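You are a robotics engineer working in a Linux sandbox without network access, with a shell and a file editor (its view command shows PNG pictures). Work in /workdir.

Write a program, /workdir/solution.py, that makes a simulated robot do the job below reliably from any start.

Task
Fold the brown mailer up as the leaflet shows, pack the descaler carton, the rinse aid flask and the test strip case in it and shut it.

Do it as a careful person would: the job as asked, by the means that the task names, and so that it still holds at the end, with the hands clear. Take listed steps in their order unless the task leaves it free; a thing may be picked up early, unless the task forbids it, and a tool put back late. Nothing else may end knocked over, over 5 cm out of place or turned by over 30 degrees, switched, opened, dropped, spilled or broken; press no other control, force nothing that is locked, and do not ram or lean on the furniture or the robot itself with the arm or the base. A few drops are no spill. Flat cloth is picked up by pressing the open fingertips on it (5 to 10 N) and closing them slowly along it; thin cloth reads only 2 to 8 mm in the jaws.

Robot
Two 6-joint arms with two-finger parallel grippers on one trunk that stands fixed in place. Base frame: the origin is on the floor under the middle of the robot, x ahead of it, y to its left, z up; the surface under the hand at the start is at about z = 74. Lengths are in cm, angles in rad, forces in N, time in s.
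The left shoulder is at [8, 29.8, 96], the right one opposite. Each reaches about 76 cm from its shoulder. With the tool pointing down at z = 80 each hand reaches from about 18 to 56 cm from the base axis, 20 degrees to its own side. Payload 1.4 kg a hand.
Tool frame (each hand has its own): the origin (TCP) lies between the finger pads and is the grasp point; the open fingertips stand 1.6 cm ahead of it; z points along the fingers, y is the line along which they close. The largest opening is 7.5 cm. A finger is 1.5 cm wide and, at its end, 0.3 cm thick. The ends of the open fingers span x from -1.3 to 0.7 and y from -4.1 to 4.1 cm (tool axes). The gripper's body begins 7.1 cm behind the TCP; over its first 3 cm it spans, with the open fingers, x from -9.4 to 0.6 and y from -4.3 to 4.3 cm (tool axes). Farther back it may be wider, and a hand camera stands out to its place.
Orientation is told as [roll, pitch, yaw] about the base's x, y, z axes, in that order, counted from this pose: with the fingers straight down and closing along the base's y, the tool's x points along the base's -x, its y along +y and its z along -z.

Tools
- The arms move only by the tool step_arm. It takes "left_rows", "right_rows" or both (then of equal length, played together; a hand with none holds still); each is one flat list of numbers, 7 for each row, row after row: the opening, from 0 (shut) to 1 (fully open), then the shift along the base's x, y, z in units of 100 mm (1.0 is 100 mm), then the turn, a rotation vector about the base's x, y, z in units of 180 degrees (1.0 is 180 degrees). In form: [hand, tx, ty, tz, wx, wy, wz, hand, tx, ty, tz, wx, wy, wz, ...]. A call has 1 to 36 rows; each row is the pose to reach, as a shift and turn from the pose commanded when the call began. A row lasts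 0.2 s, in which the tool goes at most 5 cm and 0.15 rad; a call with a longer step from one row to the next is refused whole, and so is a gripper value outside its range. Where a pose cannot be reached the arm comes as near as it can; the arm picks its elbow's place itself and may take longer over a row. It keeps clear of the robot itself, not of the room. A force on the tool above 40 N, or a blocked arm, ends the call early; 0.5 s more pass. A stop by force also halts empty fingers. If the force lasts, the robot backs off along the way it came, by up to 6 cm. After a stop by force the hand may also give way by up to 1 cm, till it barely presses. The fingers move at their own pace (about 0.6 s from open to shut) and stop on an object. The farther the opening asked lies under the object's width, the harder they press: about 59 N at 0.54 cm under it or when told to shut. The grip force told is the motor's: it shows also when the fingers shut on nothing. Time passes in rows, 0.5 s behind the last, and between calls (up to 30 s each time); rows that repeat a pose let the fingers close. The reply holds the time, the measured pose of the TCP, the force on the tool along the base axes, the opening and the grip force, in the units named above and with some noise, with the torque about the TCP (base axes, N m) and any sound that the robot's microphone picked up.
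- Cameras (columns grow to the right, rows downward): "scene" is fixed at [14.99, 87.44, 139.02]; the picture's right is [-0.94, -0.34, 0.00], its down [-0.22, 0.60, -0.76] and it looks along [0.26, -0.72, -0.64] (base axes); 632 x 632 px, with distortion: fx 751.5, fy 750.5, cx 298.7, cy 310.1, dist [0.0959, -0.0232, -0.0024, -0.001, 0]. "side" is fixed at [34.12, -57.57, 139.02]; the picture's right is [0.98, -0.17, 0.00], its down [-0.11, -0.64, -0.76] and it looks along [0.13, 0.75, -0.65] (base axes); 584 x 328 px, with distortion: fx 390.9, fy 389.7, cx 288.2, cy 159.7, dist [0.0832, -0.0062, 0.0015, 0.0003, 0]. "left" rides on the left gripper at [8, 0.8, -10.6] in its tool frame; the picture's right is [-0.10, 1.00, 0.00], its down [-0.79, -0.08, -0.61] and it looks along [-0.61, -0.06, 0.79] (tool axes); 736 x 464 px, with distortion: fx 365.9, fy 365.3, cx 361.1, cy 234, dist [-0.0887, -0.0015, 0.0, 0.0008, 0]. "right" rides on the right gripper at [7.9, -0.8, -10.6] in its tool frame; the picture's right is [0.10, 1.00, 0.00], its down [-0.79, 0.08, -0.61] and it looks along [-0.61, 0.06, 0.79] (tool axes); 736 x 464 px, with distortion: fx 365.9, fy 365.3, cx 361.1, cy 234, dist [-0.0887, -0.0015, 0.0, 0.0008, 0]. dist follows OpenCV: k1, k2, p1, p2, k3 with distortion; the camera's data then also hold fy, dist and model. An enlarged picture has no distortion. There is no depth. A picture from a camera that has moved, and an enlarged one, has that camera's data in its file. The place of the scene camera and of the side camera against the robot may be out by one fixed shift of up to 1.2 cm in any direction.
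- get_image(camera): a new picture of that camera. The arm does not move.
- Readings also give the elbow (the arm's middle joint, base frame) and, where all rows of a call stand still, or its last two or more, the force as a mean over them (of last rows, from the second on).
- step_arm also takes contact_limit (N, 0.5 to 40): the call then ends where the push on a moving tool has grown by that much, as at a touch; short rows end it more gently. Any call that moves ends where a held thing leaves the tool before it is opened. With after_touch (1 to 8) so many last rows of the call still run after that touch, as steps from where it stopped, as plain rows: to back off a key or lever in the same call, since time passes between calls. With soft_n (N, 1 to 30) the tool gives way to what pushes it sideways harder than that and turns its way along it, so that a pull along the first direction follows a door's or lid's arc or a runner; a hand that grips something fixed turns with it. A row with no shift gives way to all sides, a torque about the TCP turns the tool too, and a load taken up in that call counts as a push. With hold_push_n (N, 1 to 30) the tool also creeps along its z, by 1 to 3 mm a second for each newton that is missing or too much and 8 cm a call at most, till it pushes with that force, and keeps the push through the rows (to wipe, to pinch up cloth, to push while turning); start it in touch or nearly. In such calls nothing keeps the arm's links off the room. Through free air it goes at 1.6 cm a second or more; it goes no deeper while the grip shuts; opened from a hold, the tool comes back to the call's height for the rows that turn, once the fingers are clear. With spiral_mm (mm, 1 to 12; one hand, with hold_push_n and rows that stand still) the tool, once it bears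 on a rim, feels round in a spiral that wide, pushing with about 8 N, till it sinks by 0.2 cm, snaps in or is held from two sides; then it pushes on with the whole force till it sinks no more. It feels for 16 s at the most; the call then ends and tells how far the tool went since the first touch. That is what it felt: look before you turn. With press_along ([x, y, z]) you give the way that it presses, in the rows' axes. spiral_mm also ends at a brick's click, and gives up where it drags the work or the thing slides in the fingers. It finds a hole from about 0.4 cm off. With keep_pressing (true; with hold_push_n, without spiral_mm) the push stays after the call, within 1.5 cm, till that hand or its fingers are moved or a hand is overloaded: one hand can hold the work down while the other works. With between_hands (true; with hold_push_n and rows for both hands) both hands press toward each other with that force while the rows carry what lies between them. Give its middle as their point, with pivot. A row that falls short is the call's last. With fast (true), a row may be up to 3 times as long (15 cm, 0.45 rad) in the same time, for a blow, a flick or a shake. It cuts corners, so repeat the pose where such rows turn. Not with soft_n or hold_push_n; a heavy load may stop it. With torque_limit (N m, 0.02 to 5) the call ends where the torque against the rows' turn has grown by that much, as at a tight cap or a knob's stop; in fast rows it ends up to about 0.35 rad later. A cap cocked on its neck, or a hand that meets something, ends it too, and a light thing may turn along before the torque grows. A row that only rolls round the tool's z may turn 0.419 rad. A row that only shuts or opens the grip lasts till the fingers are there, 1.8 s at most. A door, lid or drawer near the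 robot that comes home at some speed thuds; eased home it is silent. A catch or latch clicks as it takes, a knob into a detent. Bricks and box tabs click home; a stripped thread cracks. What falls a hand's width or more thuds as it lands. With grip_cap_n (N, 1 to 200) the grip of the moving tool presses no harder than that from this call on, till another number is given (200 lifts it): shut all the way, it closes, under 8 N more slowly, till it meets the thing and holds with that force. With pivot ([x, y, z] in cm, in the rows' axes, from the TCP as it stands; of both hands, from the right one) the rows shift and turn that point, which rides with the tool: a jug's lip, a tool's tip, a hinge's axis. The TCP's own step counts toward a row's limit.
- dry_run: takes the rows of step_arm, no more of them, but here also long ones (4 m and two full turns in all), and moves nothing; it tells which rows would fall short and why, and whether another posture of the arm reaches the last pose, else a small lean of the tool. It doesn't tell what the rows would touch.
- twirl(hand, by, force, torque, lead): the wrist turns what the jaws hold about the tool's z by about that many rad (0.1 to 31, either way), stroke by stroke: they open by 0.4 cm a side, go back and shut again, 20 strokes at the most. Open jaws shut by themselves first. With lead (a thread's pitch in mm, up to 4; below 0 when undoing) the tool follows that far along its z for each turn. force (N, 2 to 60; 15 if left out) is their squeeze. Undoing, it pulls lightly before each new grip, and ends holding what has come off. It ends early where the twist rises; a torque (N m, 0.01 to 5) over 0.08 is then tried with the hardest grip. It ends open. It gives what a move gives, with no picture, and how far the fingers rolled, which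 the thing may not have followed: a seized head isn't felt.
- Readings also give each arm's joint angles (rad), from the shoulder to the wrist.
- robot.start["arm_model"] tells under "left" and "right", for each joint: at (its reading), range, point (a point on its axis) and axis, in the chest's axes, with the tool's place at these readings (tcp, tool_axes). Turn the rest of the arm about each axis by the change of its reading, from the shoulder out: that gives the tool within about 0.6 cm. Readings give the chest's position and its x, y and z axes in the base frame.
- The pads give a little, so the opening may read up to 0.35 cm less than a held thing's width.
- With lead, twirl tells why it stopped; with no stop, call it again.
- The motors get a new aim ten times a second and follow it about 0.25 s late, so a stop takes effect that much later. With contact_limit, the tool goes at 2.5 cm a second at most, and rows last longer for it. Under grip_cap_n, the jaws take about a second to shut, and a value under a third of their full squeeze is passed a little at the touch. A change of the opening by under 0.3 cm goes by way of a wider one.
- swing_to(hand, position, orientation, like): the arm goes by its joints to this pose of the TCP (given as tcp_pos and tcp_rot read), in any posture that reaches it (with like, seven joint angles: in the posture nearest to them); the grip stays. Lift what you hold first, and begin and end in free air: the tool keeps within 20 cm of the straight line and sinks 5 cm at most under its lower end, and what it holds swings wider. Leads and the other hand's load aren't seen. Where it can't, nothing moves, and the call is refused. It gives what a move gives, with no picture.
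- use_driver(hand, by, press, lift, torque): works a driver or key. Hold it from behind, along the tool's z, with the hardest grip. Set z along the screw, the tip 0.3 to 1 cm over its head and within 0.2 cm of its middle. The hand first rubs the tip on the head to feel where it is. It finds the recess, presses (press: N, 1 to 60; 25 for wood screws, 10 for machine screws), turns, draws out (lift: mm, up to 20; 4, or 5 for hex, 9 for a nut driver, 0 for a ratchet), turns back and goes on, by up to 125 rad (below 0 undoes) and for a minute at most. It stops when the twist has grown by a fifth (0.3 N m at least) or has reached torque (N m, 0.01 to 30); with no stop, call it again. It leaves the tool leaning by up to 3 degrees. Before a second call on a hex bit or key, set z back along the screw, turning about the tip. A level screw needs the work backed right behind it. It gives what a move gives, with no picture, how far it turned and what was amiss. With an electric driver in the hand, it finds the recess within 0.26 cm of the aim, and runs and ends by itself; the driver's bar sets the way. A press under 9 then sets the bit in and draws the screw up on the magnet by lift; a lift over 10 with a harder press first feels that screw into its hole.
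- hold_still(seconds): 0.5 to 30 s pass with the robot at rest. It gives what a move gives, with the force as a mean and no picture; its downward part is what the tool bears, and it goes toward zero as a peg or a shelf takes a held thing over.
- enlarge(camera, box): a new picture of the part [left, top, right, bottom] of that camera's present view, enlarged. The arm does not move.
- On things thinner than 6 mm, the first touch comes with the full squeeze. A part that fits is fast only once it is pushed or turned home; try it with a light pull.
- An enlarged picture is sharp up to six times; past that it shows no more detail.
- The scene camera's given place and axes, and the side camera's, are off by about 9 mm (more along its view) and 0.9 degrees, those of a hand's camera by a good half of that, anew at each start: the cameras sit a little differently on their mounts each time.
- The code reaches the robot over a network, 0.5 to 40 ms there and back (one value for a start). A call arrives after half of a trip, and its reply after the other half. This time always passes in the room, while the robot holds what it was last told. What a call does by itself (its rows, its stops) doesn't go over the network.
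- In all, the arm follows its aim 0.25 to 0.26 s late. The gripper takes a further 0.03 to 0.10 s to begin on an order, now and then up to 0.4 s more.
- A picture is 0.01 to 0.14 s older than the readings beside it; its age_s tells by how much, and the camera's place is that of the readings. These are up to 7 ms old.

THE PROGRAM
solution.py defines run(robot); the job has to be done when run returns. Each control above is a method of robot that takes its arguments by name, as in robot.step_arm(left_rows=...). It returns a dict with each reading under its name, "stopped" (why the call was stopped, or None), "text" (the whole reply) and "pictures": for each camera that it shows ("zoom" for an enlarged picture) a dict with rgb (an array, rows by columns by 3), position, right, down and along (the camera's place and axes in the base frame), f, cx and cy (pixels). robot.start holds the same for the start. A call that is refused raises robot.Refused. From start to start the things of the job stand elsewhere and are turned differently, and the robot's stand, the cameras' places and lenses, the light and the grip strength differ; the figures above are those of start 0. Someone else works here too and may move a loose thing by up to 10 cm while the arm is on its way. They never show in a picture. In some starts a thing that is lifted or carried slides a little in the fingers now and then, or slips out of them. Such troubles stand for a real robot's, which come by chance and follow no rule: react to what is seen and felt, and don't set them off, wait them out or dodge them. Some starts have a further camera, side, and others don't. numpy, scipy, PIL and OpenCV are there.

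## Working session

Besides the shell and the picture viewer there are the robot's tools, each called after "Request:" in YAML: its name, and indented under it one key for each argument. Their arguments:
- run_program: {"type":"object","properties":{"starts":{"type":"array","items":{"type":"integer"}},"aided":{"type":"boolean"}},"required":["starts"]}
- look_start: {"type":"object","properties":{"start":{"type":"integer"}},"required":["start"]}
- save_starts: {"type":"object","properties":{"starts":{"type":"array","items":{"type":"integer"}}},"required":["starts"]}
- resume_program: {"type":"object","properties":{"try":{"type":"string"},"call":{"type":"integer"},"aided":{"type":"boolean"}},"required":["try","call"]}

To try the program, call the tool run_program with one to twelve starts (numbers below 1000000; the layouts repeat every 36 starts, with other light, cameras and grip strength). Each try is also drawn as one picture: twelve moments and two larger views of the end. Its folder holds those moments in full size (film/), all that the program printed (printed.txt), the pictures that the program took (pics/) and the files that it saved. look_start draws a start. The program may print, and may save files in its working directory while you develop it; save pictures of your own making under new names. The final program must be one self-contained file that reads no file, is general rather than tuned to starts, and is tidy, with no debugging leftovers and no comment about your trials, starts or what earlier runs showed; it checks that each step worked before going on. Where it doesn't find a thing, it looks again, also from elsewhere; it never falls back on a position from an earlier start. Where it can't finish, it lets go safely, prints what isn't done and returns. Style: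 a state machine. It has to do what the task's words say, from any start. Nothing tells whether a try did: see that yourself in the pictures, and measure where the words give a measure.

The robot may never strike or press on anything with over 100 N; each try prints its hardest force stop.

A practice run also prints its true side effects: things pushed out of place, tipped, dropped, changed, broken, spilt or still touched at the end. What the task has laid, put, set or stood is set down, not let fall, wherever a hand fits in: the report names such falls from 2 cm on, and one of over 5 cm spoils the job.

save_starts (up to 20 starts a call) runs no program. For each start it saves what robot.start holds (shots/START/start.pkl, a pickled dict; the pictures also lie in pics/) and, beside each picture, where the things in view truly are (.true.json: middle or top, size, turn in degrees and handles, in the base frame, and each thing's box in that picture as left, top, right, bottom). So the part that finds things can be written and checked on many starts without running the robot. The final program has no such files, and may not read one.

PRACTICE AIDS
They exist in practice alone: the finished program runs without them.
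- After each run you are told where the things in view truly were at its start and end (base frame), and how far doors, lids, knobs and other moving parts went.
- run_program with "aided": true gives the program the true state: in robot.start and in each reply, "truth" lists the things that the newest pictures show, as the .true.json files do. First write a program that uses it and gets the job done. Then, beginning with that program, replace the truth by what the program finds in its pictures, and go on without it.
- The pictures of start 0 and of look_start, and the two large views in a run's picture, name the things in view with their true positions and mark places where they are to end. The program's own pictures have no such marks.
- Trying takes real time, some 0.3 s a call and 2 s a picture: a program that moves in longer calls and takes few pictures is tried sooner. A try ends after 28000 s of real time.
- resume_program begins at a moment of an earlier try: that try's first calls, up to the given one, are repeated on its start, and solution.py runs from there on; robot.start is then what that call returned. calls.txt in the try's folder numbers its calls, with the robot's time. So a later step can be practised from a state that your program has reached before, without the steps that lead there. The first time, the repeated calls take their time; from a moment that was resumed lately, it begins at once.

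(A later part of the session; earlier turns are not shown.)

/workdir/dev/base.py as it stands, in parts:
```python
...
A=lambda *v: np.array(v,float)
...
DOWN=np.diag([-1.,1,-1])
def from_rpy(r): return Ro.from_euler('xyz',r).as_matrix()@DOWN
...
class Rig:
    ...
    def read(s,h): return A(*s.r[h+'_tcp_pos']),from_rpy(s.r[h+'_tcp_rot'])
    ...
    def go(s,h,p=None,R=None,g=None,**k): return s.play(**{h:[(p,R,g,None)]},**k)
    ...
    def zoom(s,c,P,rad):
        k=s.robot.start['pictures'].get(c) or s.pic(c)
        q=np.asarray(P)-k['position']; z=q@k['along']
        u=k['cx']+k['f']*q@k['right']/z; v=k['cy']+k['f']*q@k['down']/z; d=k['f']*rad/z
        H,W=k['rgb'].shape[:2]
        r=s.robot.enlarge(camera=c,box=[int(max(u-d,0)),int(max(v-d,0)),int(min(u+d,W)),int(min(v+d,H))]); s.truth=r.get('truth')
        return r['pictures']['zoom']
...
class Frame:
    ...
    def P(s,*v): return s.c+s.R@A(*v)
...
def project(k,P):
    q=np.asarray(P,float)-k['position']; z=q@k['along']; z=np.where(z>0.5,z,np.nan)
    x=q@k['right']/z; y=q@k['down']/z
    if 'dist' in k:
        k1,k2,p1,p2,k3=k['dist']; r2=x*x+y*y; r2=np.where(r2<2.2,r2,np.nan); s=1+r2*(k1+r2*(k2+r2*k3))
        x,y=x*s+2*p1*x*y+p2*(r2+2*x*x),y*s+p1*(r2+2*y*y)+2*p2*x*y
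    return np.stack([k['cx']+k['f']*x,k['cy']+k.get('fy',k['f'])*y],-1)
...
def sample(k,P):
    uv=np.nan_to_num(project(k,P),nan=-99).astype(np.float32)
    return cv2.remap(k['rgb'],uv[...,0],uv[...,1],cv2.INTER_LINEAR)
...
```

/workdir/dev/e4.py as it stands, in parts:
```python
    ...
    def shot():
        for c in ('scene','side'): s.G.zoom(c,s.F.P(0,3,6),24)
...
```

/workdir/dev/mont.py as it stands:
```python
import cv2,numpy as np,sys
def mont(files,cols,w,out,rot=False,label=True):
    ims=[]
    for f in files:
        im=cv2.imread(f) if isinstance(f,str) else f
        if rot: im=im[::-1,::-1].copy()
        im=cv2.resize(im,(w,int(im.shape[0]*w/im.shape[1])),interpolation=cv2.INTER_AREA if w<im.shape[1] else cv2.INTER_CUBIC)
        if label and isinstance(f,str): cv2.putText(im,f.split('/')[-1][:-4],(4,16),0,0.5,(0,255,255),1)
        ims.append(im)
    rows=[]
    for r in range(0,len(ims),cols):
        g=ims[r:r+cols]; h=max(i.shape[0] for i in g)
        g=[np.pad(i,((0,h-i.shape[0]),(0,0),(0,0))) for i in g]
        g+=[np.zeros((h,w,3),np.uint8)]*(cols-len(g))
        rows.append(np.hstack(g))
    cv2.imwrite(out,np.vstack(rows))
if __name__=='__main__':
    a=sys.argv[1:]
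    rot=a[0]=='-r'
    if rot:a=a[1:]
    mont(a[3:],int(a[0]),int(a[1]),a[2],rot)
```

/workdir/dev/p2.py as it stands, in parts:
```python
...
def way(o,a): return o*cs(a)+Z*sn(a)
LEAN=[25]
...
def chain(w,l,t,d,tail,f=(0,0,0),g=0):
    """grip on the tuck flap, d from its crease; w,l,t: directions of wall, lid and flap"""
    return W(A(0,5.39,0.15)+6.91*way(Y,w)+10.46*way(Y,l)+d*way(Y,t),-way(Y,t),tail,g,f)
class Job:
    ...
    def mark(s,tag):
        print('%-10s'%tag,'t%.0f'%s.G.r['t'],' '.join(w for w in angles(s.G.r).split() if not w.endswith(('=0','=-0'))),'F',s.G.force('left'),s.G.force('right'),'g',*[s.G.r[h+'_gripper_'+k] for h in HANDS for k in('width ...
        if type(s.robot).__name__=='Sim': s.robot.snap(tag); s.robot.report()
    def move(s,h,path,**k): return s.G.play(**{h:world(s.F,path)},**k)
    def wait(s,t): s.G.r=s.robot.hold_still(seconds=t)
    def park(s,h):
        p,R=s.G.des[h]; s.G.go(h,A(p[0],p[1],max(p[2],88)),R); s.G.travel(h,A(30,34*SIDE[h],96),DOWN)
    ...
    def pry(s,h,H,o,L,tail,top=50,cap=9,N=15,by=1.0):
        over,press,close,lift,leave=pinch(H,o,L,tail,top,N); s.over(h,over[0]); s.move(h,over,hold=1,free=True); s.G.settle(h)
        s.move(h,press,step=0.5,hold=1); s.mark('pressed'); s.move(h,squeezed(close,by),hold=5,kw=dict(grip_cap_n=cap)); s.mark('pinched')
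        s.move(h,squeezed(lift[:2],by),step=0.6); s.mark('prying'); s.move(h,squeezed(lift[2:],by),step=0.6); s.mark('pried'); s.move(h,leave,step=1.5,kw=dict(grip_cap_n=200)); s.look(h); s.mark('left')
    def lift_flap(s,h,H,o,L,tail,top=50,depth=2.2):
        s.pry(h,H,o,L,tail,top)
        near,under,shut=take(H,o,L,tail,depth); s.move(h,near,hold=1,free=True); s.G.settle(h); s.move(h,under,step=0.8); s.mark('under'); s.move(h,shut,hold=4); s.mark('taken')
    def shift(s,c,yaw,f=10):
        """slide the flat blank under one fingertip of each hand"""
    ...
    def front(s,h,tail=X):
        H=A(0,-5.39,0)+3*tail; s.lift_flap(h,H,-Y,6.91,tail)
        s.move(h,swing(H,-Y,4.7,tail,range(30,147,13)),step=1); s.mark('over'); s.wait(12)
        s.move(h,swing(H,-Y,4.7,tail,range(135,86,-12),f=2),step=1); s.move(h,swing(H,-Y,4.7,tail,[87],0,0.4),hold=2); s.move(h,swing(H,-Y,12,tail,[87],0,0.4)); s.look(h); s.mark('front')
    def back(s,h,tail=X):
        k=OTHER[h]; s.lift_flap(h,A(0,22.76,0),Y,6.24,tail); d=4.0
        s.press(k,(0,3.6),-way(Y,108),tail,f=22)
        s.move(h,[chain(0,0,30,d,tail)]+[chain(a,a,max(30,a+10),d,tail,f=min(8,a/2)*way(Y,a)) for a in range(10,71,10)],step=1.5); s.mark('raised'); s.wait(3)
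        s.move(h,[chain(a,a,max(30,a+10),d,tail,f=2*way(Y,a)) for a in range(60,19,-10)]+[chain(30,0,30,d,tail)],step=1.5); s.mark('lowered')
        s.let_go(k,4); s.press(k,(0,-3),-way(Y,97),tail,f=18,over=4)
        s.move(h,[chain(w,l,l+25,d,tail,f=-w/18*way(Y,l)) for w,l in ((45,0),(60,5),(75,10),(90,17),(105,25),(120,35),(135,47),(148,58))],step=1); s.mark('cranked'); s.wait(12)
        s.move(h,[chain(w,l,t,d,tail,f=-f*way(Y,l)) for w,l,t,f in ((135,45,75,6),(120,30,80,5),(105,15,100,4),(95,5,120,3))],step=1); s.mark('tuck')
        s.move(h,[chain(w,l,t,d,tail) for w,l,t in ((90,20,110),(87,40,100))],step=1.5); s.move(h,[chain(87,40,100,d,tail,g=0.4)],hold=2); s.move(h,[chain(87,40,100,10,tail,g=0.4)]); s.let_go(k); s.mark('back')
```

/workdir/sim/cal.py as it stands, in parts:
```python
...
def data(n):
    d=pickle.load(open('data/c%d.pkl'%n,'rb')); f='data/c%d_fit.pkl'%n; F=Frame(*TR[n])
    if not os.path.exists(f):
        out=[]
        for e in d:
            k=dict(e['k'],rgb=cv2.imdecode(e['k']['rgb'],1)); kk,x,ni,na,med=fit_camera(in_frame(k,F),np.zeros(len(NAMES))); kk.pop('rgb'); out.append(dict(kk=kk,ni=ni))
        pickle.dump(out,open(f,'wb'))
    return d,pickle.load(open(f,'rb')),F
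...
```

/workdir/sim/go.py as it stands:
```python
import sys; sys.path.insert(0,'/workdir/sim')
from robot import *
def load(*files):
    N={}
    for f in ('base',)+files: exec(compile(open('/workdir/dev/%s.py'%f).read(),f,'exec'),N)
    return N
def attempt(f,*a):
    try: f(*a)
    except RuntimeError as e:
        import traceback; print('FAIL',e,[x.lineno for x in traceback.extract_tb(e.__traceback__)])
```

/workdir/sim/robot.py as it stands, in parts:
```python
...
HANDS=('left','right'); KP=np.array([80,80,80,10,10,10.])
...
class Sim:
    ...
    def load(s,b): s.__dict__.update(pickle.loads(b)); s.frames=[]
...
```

View /workdir/view/a.png

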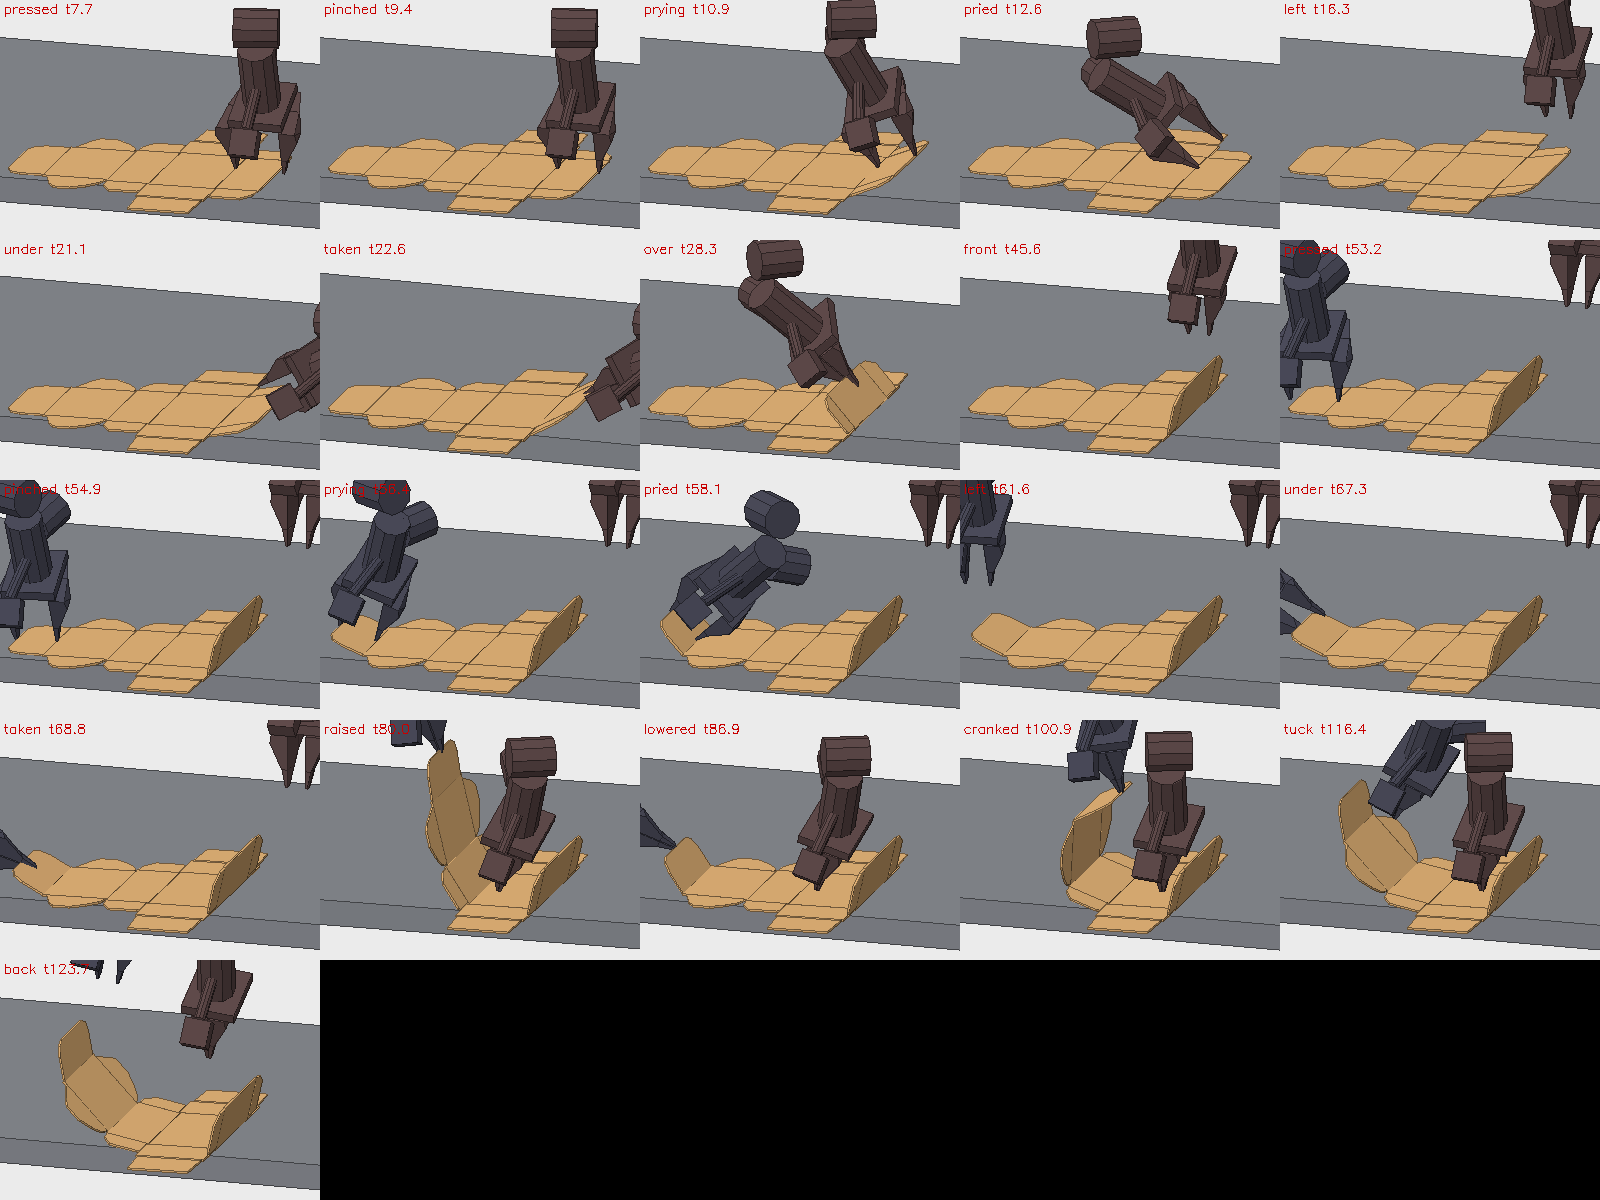

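```bash
cd /workdir; sim/run - <<'E'
s=open('dev/p2.py').read()
s=s.replace("s.lift_flap(h,A(0,22.76,0),Y,6.24,tail); d=4.0","s.lift_flap(h,A(0,22.76,0),Y,6.24,tail,depth=3.2); d=3.0")
s=s.replace("[chain(30,0,30,d,tail)],step=1.5); s.mark('lowered')","[chain(20,10,30,d,tail)],step=1.5); s.mark('lowering'); s.move(h,[chain(25,0,25,d,tail),chain(35,-5,25,d,tail)],step=1); s.mark('lowered')")
s=s.replace("for w,l in ((45,0),(60,5),(75,10),(90,17),(105,25),(120,35),(135,47),(148,58))],step=1); s.mark('cranked')","for w,l in ((45,0),(60,5),(75,10),(90,17))],step=1); s.mark('crank 90'); s.move(h,[chain(w,l,l+25,d,tail,f=-w/18*way(Y,l)) for w,l in ((105,25),(120,35),(135,47),(148,58))],step=1); s.mark('cranked'); s.shot()")
s=s.replace("step=1); s.mark('over'); s.wait(12)","step=1); s.mark('over'); s.shot(); s.wait(12)")
s=s.replace("    def move(s,h,path","    def shot(s,cams=('scene','side'),at=(0,3,5),rad=22):\n        if type(s.robot).__name__!='Sim':\n            for c in cams: s.G.zoom(c,s.F.P(*at),rad)\n    def move(s,h,path")
open('dev/p2.py','w').write(s)
E
cat > dev/e6.py <<'E'
def run(robot):
    LEAN[0]=28; s=Job(robot); s.G.off={'left':A(-0.49,-0.5,0.67,-0.31,-0.21,-0.12)*D,'right':A(-0.6,-0.52,0.48,-0.13,-0.97,0.41)*D}
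    s.park('left'); s.park('right')
    s.pry('right',A(17.41,0,0),X,6.7,Y,top=35); s.park('right')
    LEAN[0]=10; s.pry('left',A(-17.41,0,0),-X,6.7,Y,top=35,cap=200,by=0.4); s.park('left'); LEAN[0]=28
    for i in range(3):
        s.shift((41,-11),3)
        if abs(s.F.yaw-3)<6: break
    s.park('left'); s.front('right'); s.G.go('right',A(34,-30,96),DOWN); s.back('left'); s.shot()
E
cat dev/base.py dev/p2.py dev/e6.py > solution.py
```

```text
(no output)
```

Request:
run_program:
  starts: [20]
  aided: true

```text
start 20: the program ran to its end; ended at 215 s after 108 calls; force stops 2, the hardest at 40 N; side effects: none; picture: runs/016_start20/film.png
truly, at the start (base frame, cm): brown mailer middle [41.6, -2.1, 74.1], turned -83.0 degrees; descaler carton middle [42.7, -38.3, 74.9], turned -108.0 degrees; brown mailer inside top [42.0, -2.0, 74.3], turned -83.0 degrees; rinse aid flask middle [62.6, 20.5, 75.0], turned 138.0 degrees; test strip case middle [63.7, -33.5, 74.8], turned 97.0 degrees; brown mailer right front ear middle [34.5, -15.0, 74.1], turned to -0.0 degrees (shut 90.0, open 0.0); brown mailer front wall middle [32.9, -3.2, 74.1], turned to -0.0 degrees (shut 90.0, open 0.0); brown mailer right outer wall middle [43.3, -15.3, 74.1], turned to -0.0 degrees (shut 90.0, open 0.0); brown mailer right wall top middle [43.7, -19.0, 74.1], turned to 0.0 degrees (shut 90.0, open 0.0); brown mailer right inner wall middle [44.2, -22.7, 74.1], turned to 0.0 degrees (shut 90.0, open 0.0); brown mailer right back ear middle [51.7, -12.8, 74.1], turned to 0.0 degrees (shut 90.0, open 0.0); brown mailer left inner wall middle [39.1, 18.6, 74.1], turned to 0.0 degrees (shut 90.0, open 0.0); cream pot middle [63.3, 61.0, 77.1], turned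 90.0 degrees; brown mailer left front ear middle [31.5, 8.6, 74.1], turned to -0.0 degrees (shut 90.0, open 0.0); brown mailer back wall middle [50.4, -1.0, 74.1], turned to -0.0 degrees (shut 90.0, open 0.0); brown mailer left wall top middle [39.5, 14.9, 74.1], turned to 0.0 degrees (shut 90.0, open 0.0)
truly, at the end (base frame, cm): brown mailer middle [40.9, -14.2, 74.1], turned -14.0 degrees; descaler carton middle [42.7, -38.3, 74.9], turned -108.0 degrees; brown mailer inside top [41.0, -13.8, 74.3], turned -14.0 degrees; rinse aid flask middle [62.6, 20.5, 75.0], turned 138.0 degrees; test strip case middle [63.7, -33.5, 74.8], turned 97.0 degrees; brown mailer front wall middle [39.5, -20.1, 77.5], turned to 78.6 degrees (shut 90.0, open 0.0); brown mailer left front ear middle [27.9, -17.2, 77.4], turned to 0.0 degrees (shut 90.0, open 0.0); brown mailer back wall middle [43.0, -5.6, 74.2], turned to 0.0 degrees (shut 90.0, open 0.0); brown mailer right front ear middle [51.0, -22.9, 77.4], turned to -0.1 degrees (shut 90.0, open 0.0); brown mailer left outer wall middle [28.0, -11.0, 74.2], turned to 0.0 degrees (shut 90.0, open 0.0); brown mailer right outer wall middle [53.8, -17.3, 74.2], turned to 0.1 degrees (shut 90.0, open 0.0); brown mailer left back ear middle [31.4, -2.9, 74.2], turned to 0.2 degrees (shut 90.0, open 0.0); brown mailer right back ear middle [54.5, -8.5, 74.2], turned to 0.4 degrees (shut 90.0, open 0.0); brown mailer left wall top middle [24.3, -10.1, 74.1], turned to -0.5 degrees (shut 90.0, open 0.0); brown mailer right wall top middle [57.5, -18.2, 74.2], turned to -0.6 degrees (shut 90.0, open 0.0); brown mailer lid middle [45.1, 2.9, 74.2], turned to -0.0 degrees (shut 90.0, open 0.0)
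truly, parts that move: brown mailer right front ear turns from 90 (shut) to 0 (open) degrees: -0 at the start, -0.1 to 0.7 on the way, -0.1 at the end; brown mailer front wall turns from 90 (shut) to 0 (open) degrees: -0 at the start, -0 to 133.5 on the way, 78.6 at the end; brown mailer right outer wall turns from 90 (shut) to 0 (open) degrees: -0 at the start, -0.1 to 0.5 on the way, 0.1 at the end; brown mailer right wall top turns from 90 (shut) to 0 (open) degrees: 0 at the start, -1 to 0.8 on the way, -0.6 at the end; brown mailer right inner wall turns from 90 (shut) to 0 (open) degrees: 0 at the start, 0 to 37 on the way, 12.1 at the end; brown mailer right back ear turns from 90 (shut) to 0 (open) degrees: 0 at the start, 0 to 0.4 on the way, 0.4 at the end; brown mailer left inner wall turns from 90 (shut) to 0 (open) degrees: 0 at the start, 0 to 34.9 on the way, 11.1 at the end; brown mailer left front ear turns from 90 (shut) to 0 (open) degrees: -0 at the start, -0 to 0.3 on the way, 0 at the end
.8, 74.2] y-13.0 t0 RFE=1 RIW=12 F [2.6 0.  0.2] [-3.4 -1.3 21.8] g 0.01 0.1 6.54 10.8
prying     t89 [40.8, -10.8, 74.1] y-13.0 t0 FW=22 RFE=1 RIW=12 F [1.5 0.  0.4] [-3.  -0.8 19.6] g 0.01 0.1 6.5 9.5
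pried      t92 [40.8, -10.8, 74.2] y-13.0 t0 FW=12 RFE=1 RIW=12 F [ 2.5 -0.3  0.7] [-2.4 -1.4 15.6] g 0.01 0.2 5.66 0.1
left       t95 [40.8, -10.8, 74.2] y-13.0 t0 FW=12 RFE=1 RIW=12 F [ 1.9 -0.1  0.6] [3.2 0.4 0.9] g 0.01 0.0 3.71 0.1
under      t104 [41.0, -9.7, 74.2] y-13.0 t0 FW=13 RFE=1 RIW=12 F [2.7 0.1 0.3] [ 0.9 -0.4  2.2] g 0.01 0.1 3.71 0.0
taken      t105 [40.9, -9.4, 74.1] y-12.0 t0 FW=26 RFE=1 RIW=12 RWT=-1 F [ 1.6 -1.3 -0.5] [-1.5  1.5  3.5] g 0.01 0.1 0.22 54.9
over       t111 [41.3, -9.2, 74.1] y-12.0 t0 FW=130 RIW=12 RWT=-1 F [ 2.2 -0.1  0.3] [-0.9  2.4 11.6] g 0.01 0.1 0.2 55.6
front      t129 [41.3, -11.2, 74.2] y-14.0 t0 FW=79 RIW=12 RWT=-1 F [ 1.1 -0.2  1. ] [-0.2 -0.4 -0.3] g 0.01 0.1 3.03 0.0
pressed    t137 [41.3, -11.2, 74.2] y-14.0 t0 FW=79 F [-3.3 -0.1 20.3] [-2.8  0.4 -1.2] g 7.47 0.0 3.03 0.1
pinched    t138 [41.4, -11.0, 74.2] y-14.0 t0 FW=79 F [-3.9  1.4 18.9] [-3.   0.2 -1.7] g 6.89 7.7 3.03 0.1
prying     t140 [41.3, -11.0, 74.2] y-14.0 t0 FW=79 TF=3 F [-2.1  0.2 15.7] [-2.9  0.3 -2.1] g 5.74 0.1 3.03 0.0
pried      t142 [41.3, -11.0, 74.2] y-14.0 t0 FW=79 TF=3 F [-1.8  0.9 15.7] [-2.6  0.2 -1.1] g 5.61 0.0 3.03 0.1
left       t146 [41.3, -11.0, 74.2] y-14.0 t0 FW=79 TF=3 F [ 3.8 -1.4 -0.6] [-2.7  0.8 -1.7] g 3.71 0.1 3.03 0.0
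under      t154 [40.6, -14.3, 74.2] y-14.0 t0 FW=79 TF=3 F [ 3.4  0.1 -3.1] [-1.8  0.1 -0.3] g 3.71 0.0 3.03 0.1
taken      t156 [40.6, -14.4, 74.2] y-14.0 t0 FW=79 TF=3 F [-3.8 -0.1  1.7] [-2.8  0.9 -0.1] g 0.0 41.9 3.03 0.1
raised     t168 [40.6, -14.4, 74.2] y-14.0 t0 FW=79 F [-3.8  2.7 -1.6] [-4.8 -5.1 29. ] g 0.0 42.5 0.0 41.7
lowering   t175 [40.6, -14.4, 74.2] y-14.0 t0 FW=79 TF=3 F [-2.8 -0.9  1.8] [-4.7 -3.4 29.2] g 0.0 41.9 0.0 41.4
lowered    t176 [40.6, -14.4, 74.2] y-14.0 t0 FW=79 TF=3 F [ 1.5 -1.4  0.1] [-4.2 -4.1 29.3] g 0.0 42.0 0.0 41.7
crank 90   t187 [40.9, -14.2, 74.1] y-14.0 t0 FW=79 TF=3 F [-0.4 -0.6 -2.2] [-1.5 -1.6 24.4] g 0.0 42.1 0.0 41.7
cranked    t191 [40.9, -14.2, 74.1] y-14.0 t0 FW=79 RWT=-1 F [-3.3  3.5  0. ] [-2.1 -0.8 23. ] g 0.0 42.1 0.0 42.2
tuck       t207 [40.9, -14.2, 74.1] y-14.0 t0 FW=79 TF=3 F [-3.1  4.7  0.3] [-2.7  0.2 25.7] g 0.0 42.0 0.0 42.0
back       t215 [40.9, -14.2, 74.1] y-14.0 t0 FW=79 RWT=-1 F [-3.7  4.5 -2.5] [ 0.3  0.3 -1.4] g 3.01 0.0 0.0 41.9
```

```bash
cd /workdir; head -24 runs/016_start20/printed.txt; ls runs/016_start20 runs/016_start20/pics; cat runs/016_start20/calls.txt | cut -c1-150 | head -80
```

```text
pressed    t12 [41.6, -2.1, 74.2] y-83.0 t0 F [0.6 0.2 1. ] [-3.1  1.  22.8] g 7.51 0.0 7.5 0.0
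pinched    t15 [41.6, -2.4, 74.2] y-83.0 t0 RIW=1 RWT=-1 F [2.3 0.9 1. ] [-4.5 -2.9 21.7] g 7.51 0.1 6.45 7.4
prying     t16 [41.6, -2.4, 74.2] y-83.0 t0 RIW=15 RWT=1 F [3.3 0.7 0.9] [-3.4 -1.3 17.5] g 7.51 0.1 6.4 5.7
pried      t18 [41.6, -2.4, 74.2] y-83.0 t0 RIW=37 RWT=1 F [2.4 0.6 0.9] [-3.3 -0.7 17.5] g 7.51 0.1 6.36 8.7
left       t21 [41.6, -2.3, 74.2] y-83.0 t0 RIW=12 RWT=-1 F [2.6 1.4 0.3] [ 1.2 -0.2 -2.2] g 7.51 0.1 3.75 0.1
pressed    t31 [41.6, -2.3, 74.2] y-83.0 t0 RIW=12 F [ 0.9 -1.1 17.6] [-1.   0.4 -0.8] g 7.5 0.0 3.75 0.1
pinched    t33 [41.6, -2.1, 74.2] y-83.0 t0 RIW=12 F [-2.1  1.7 15.8] [ 0.4  0.1 -2. ] g 6.49 7.6 3.75 0.0
prying     t34 [41.6, -2.1, 74.2] y-83.0 t0 LIW=15 LWT=1 RIW=12 F [-2.7  1.2 16.3] [-0.3  0.3 -2. ] g 6.45 4.8 3.75 0.1
pried      t36 [41.6, -2.1, 74.2] y-83.0 t0 LIW=35 LWT=2 RIW=12 F [-3.   2.  14.9] [ 0.3  0.3 -1.6] g 6.43 2.4 3.75 0.2
left       t39 [41.6, -2.1, 74.2] y-83.0 t0 LIW=11 LWT=-1 RIW=12 RWT=-1 F [ 2.5 -1.2  0.3] [ 0.7 -0.2 -1.5] g 3.71 0.0 3.75 0.1
shifted    t56 [39.9, -9.6, 74.1] y-24.0 t0 LIW=11 LWT=-1 RIW=12 RWT=-1 F [-1.5  1.1 -1.3] [ 0.1  0.6 -0.9] g 0.01 42.4 0.0 42.0
  !! 60.3 stopped in row 3 (left hand): the force on the tool passed its limit at 40 N (the readings are from after the stop); the commanded pose is now the measured one
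shifted    t65 [40.2, -10.4, 74.2] y-16.0 t0 RFE=1 RWT=-1 F [ 0.1  1.  -1.2] [ 0.4 -0.5 -1.2] g 0.01 0.0 0.0 42.8
  !! 69.1 stopped in row 3 (right hand): the force on the tool passed its limit at 40 N (the readings are from after the stop); the commanded pose is now the measured one
shifted    t74 [40.8, -10.6, 74.2] y-13.0 t0 RFE=1 RWT=-1 F [ 1.8 -0.4 -0.8] [-0.7  0.4 -1.5] g 0.01 0.1 0.0 0.1
pressed    t86 [40.8, -10.6, 74.2] y-13.0 t0 RFE=1 RIW=12 RWT=-1 F [ 2.3 -0.4  0.4] [-2.3  0.1 21.6] g 0.01 0.0 7.47 0.0
pinched    t88 [40.8, -10.8, 74.2] y-13.0 t0 RFE=1 RIW=12 F [2.6 0.  0.2] [-3.4 -1.3 21.8] g 0.01 0.1 6.54 10.8
prying     t89 [40.8, -10.8, 74.1] y-13.0 t0 FW=22 RFE=1 RIW=12 F [1.5 0.  0.4] [-3.  -0.8 19.6] g 0.01 0.1 6.5 9.5
pried      t92 [40.8, -10.8, 74.2] y-13.0 t0 FW=12 RFE=1 RIW=12 F [ 2.5 -0.3  0.7] [-2.4 -1.4 15.6] g 0.01 0.2 5.66 0.1
left       t95 [40.8, -10.8, 74.2] y-13.0 t0 FW=12 RFE=1 RIW=12 F [ 1.9 -0.1  0.6] [3.2 0.4 0.9] g 0.01 0.0 3.71 0.1
under      t104 [41.0, -9.7, 74.2] y-13.0 t0 FW=13 RFE=1 RIW=12 F [2.7 0.1 0.3] [ 0.9 -0.4  2.2] g 0.01 0.1 3.71 0.0
taken      t105 [40.9, -9.4, 74.1] y-12.0 t0 FW=26 RFE=1 RIW=12 RWT=-1 F [ 1.6 -1.3 -0.5] [-1.5  1.5  3.5] g 0.01 0.1 0.22 54.9
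over       t111 [41.3, -9.2, 74.1] y-12.0 t0 FW=130 RIW=12 RWT=-1 F [ 2.2 -0.1  0.3] [-0.9  2.4 11.6] g 0.01 0.1 0.2 55.6
front      t129 [41.3, -11.2, 74.2] y-14.0 t0 FW=79 RIW=12 RWT=-1 F [ 1.1 -0.2  1. ] [-0.2 -0.4 -0.3] g 0.01 0.1 3.03 0.0
runs/016_start20:
calls.txt
film
film.png
pics
printed.txt
solution.py

runs/016_start20/pics:
000_left.json
000_left.png
000_right.json
000_right.png
000_scene.json
000_scene.png
000_side.json
000_side.png
080_zoom.json
080_zoom.png
081_zoom.json
081_zoom.png
123_zoom.json
123_zoom.png
124_zoom.json
124_zoom.png
134_zoom.json
134_zoom.png
135_zoom.json
135_zoom.png
1 0.8 s step_arm
2 2.3 s step_arm
3 3.0 s step_arm
4 4.7 s step_arm
5 7.0 s step_arm
6 8.7 s step_arm
7 9.7 s step_arm
8 10.6 s step_arm
9 12.3 s step_arm
10 14.6 s step_arm
11 15.9 s step_arm
12 18.2 s step_arm
13 21.3 s step_arm
14 22.2 s step_arm
15 24.4 s step_arm
16 26.1 s step_arm
17 27.8 s step_arm
18 28.7 s step_arm
19 29.6 s step_arm
20 31.4 s step_arm
21 33.1 s step_arm
22 34.4 s step_arm
23 36.1 s step_arm
24 39.2 s step_arm
25 40.1 s step_arm
26 41.7 s step_arm
27 44.1 s step_arm
28 46.2 s step_arm
29 52.8 s step_arm
30 54.7 s step_arm
31 56.2 s step_arm
32 57.3 s step_arm
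33 59.2 s step_arm
34 60.3 s step_arm
35 63.6 s step_arm
36 65.2 s step_arm
37 66.1 s step_arm
38 68.0 s step_arm
39 69.1 s step_arm
40 72.1 s step_arm
41 73.6 s step_arm
42 74.3 s step_arm
43 77.0 s step_arm
44 78.9 s step_arm
45 80.6 s step_arm
46 81.5 s step_arm
47 82.4 s step_arm
48 83.3 s step_arm
49 84.2 s step_arm
50 86.0 s step_arm
51 87.7 s step_arm
52 89.2 s step_arm
53 91.5 s step_arm
54 95.2 s step_arm
55 98.3 s step_arm
56 99.2 s step_arm
57 100.1 s step_arm
58 101.0 s step_arm
59 102.0 s step_arm
60 103.7 s step_arm
61 105.2 s step_arm
62 110.9 s step_arm
63 110.9 s enlarge
64 111.0 s enlarge
65 123.5 s hold_still
66 126.6 s step_arm
67 127.7 s step_arm
68 128.8 s step_arm
69 130.8 s step_arm
70 133.1 s step_arm
71 134.8 s step_arm
72 136.6 s step_arm
73 138.3 s step_arm
74 140.3 s step_arm
75 142.0 s step_arm
76 145.6 s step_arm
77 148.7 s step_arm
78 149.7 s step_arm
79 150.6 s step_arm
80 151.6 s step_arm
```

View /workdir/runs/016_start20/film.png

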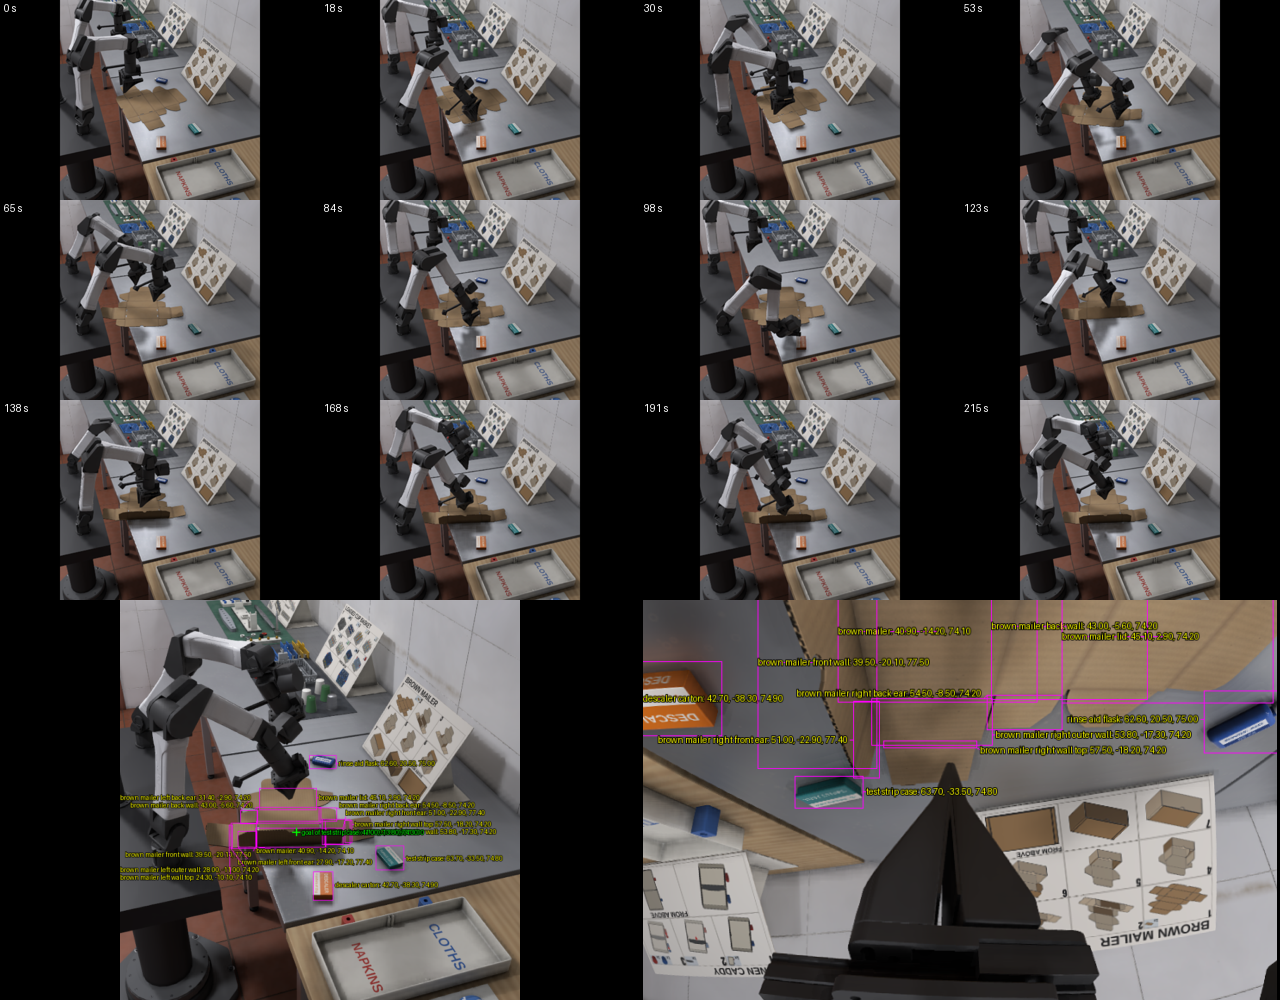

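```bash
cd /workdir
cat > sim/outline.py <<'E'
from cal import *
S=36; Y,X=np.meshgrid(np.arange(30,-13.5,-1/S),np.arange(-1,26,1/S),indexing='ij'); ims=[]; wts=[]
for n in (20,21):
    d,fit,F=data(n)
    for e,f in zip(d,fit):
        if not e['tag'].startswith('air') or f['ni']<200: continue
        k=dict(f['kk'],rgb=cv2.imdecode(e['k']['rgb'],1))
        for sx in (1,-1):
            P=np.stack([sx*X,Y,X*0+0.3],-1); im=sample(k,P).astype(np.float32); v=k['position']-P; dist=np.linalg.norm(v,axis=2)
            uv=project(k,P); ok=(uv[...,0]>3)&(uv[...,0]<732)&(uv[...,1]>3)&(uv[...,1]<460)&~((uv[...,1]>150)&(abs(uv[...,0]-361)<(uv[...,1]-140)*0.9))
            w=np.where(ok,(v[...,2]/dist)**3/dist**2*400,0)**3; ims.append((im*w[...,None]).astype(np.float32)); wts.append(w.astype(np.float32))
            if len(ims)>1: ims=[ims[0]+ims[1]]; wts=[wts[0]+wts[1]]
im=np.clip(ims[0]/wts[0][...,None].clip(1e-12)*1.3,0,255).astype(np.uint8)[...,::-1].copy()
for i,p in zip(E_PANEL,E_AT):
    if p[0]>-1: cv2.circle(im,(int((p[0]+1)*S*16),int((30-p[1])*S*16)),16,(0,0,255),-1,16,4)
cv2.imwrite('view/a.png',im); print(im.shape)
E
sim/run sim/outline.py; sim/run - <<'E'
import pickle,cv2,numpy as np
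from mont import mont
out=[]
for h in ('left','right'):
    ims=[pickle.load(open('shots/%d/start.pkl'%n,'rb'))['pictures'][h] for n in range(36)]
    print(h,{(k['rgb'].shape,k['f'],k['cx'],k['cy']) for k in ims})
d=pickle.load(open('data/c20.pkl','rb')); k=d[1]['k']; im=cv2.imdecode(k['rgb'],1)[...,::-1]
st=pickle.load(open('shots/20/start.pkl','rb'))['pictures']['right']['rgb'][...,::-1]
g=lambda a:(255*(a/255.)**0.6).astype(np.uint8)
mont([g(im),g(st)],2,900,'view/b.png')
E
```

```text
(1566, 972, 3)
left {((464, 736, 3), 365.9, 361.1, 234.0)}
right {((464, 736, 3), 365.9, 361.1, 234.0)}
```

View /workdir/view/a.png

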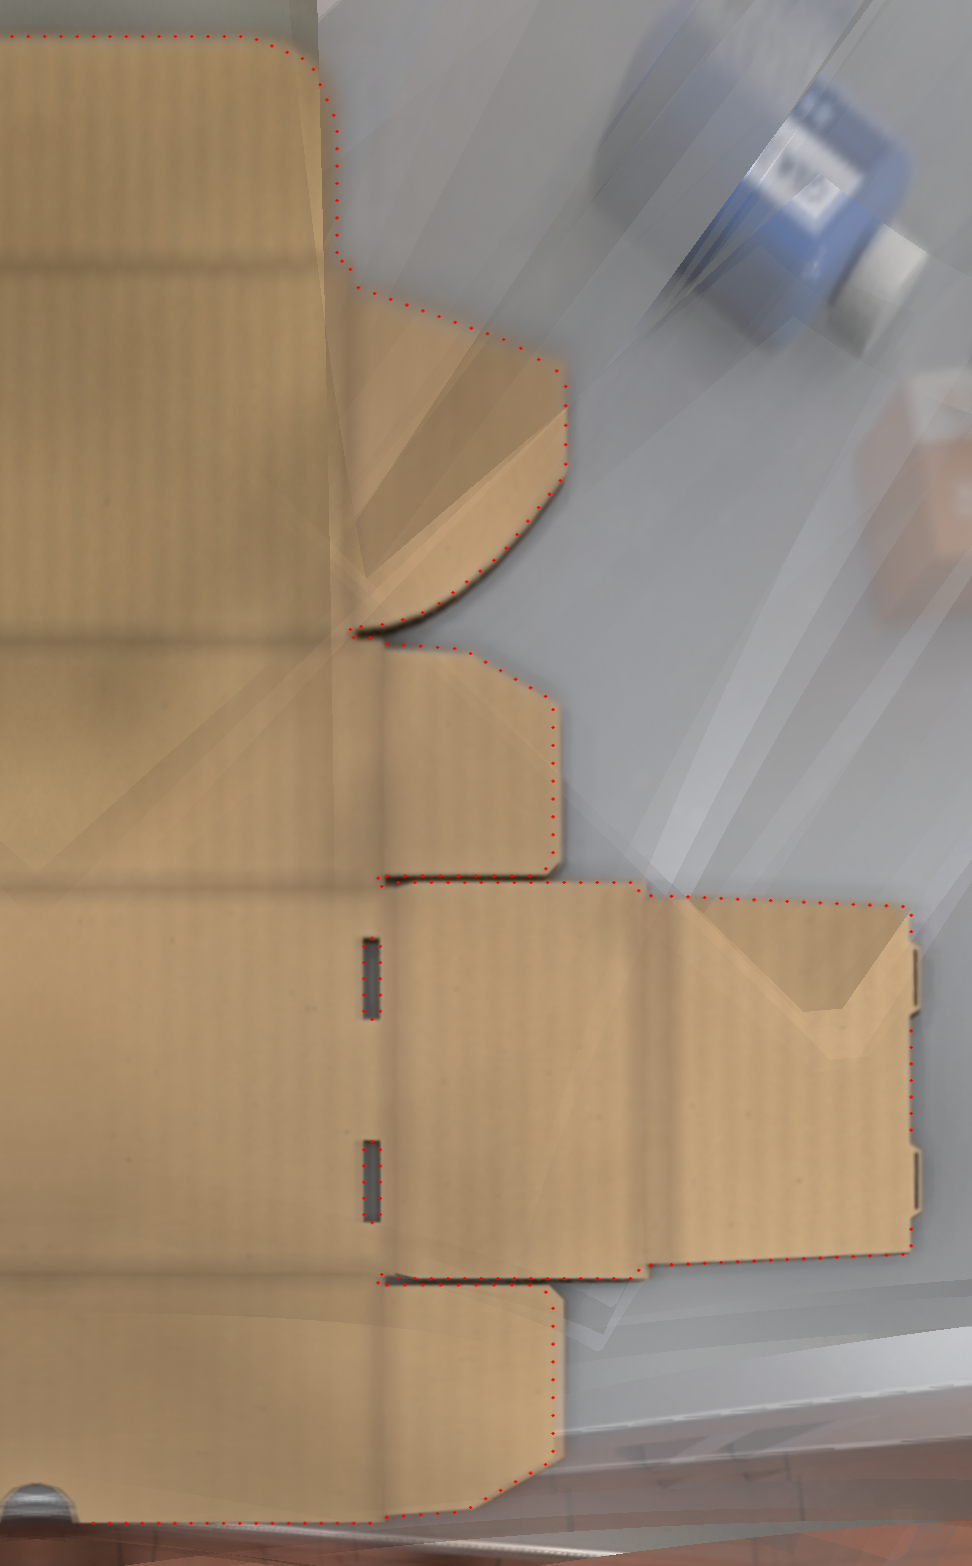

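View /workdir/view/b.png

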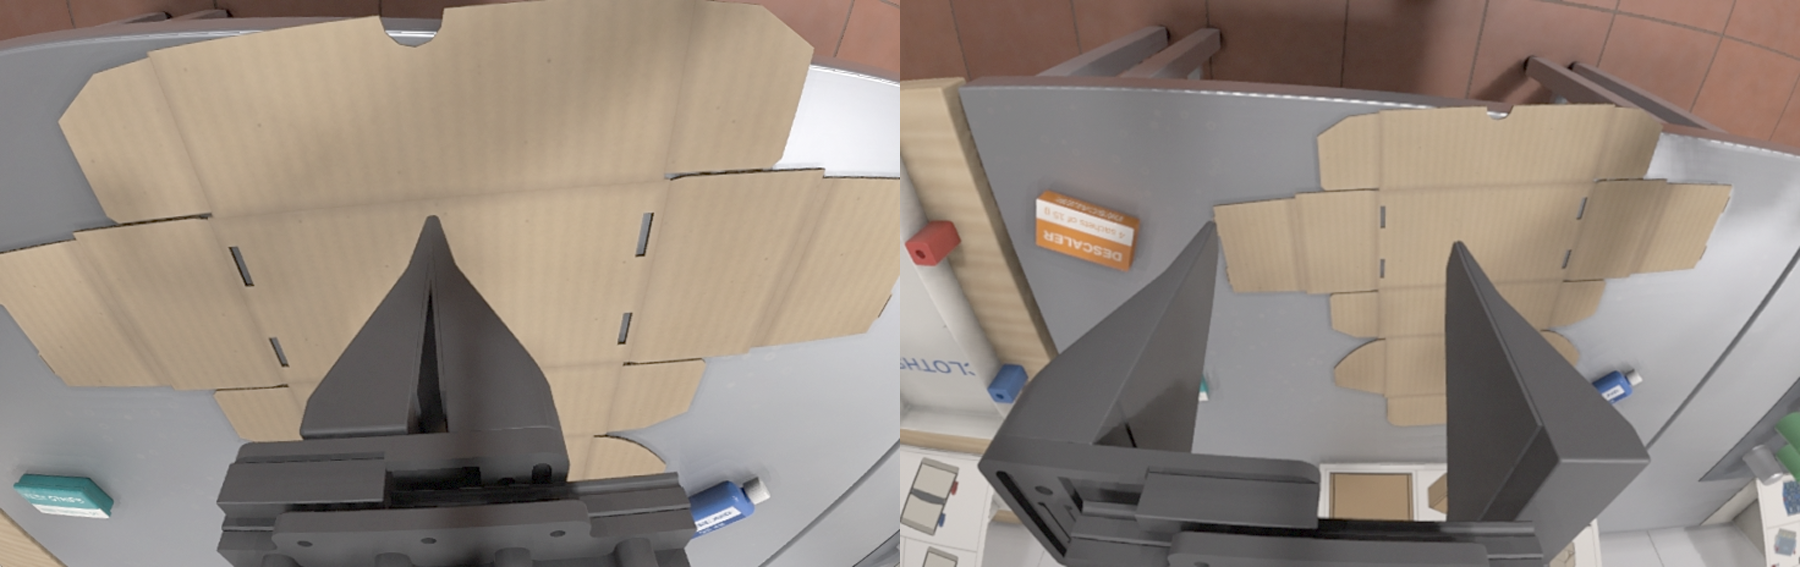

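```bash
cd /workdir; cat > sim/fing.py <<'E'
from go import *
N=load('v1'); globals().update({k:v for k,v in N.items() if k[0]!='_'})
def tool_cam(st,h):
    k=st['pictures'][h]; p,R=A(*st[h+'_tcp_pos']),from_rpy(st[h+'_tcp_rot'])
    return dict(k,position=R.T@(k['position']-p),**{a:R.T@k[a] for a in('right','down','along')})
S=[pickle.load(open('shots/%d/start.pkl'%n,'rb')) for n in range(36)]
CAMS={h:[tool_cam(st,h) for st in S] for h in HANDS}
if __name__=='__main__':
    from mont import mont
    ims=[]
    for h in HANDS:
        K=CAMS[h]
        for a in ('position','right','down','along'): v=np.array([k[a] for k in K]); print(h,a,v.mean(0).round(4).tolist(),v.std(0).round(4).tolist())
        for n in (0,3,9,20):
            k=K[n]; im=cv2.resize((255*(k['rgb'][150:400,60:660,::-1]/255.)**0.55).astype(np.uint8),None,fx=4/3,fy=4/3,interpolation=cv2.INTER_CUBIC)
            for sg in (1,-1):
                for line in ([(0.6,0,1.6),(0.6,.3,1.6),(0.6,.88,-1.15),(0.6,2.85,-5.3)],[(0.6,0,1.6),(-.6,0,1.6),(-1.75,0,.3),(-3.5,0,-1.65),(-4.9,0,-3.2),(-6.35,0,-4.2)]):
                    P=(np.array(line)+(0,3.745,0))*(1,sg,1); uv=(project(k,P)-(60,150)+.5)*4/3-.5
                    for p in uv: cv2.circle(im,tuple((p*16).astype(int)),32,(0,0,255),-1,16,4)
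            ims.append(im)
    mont(ims,2,800,'view/a.png')
E
sim/run sim/fing.py
```

```text
left position [7.9517, 0.7781, -10.6107] [0.0164, 0.0196, 0.0162]
left right [-0.0973, 0.9953, -0.0] [0.0008, 0.0001, 0.001]
left down [-0.787, -0.077, -0.6121] [0.0007, 0.0008, 0.0008]
left along [-0.6092, -0.0595, 0.7908] [0.0009, 0.001, 0.0006]
right position [7.972, -0.7651, -10.6042] [0.0667, 0.0573, 0.0184]
right right [0.0976, 0.9952, -0.0003] [0.0009, 0.0001, 0.0011]
right down [-0.7868, 0.077, -0.6123] [0.0006, 0.0008, 0.0008]
right along [-0.6094, 0.06, 0.7906] [0.0008, 0.0011, 0.0006]
```

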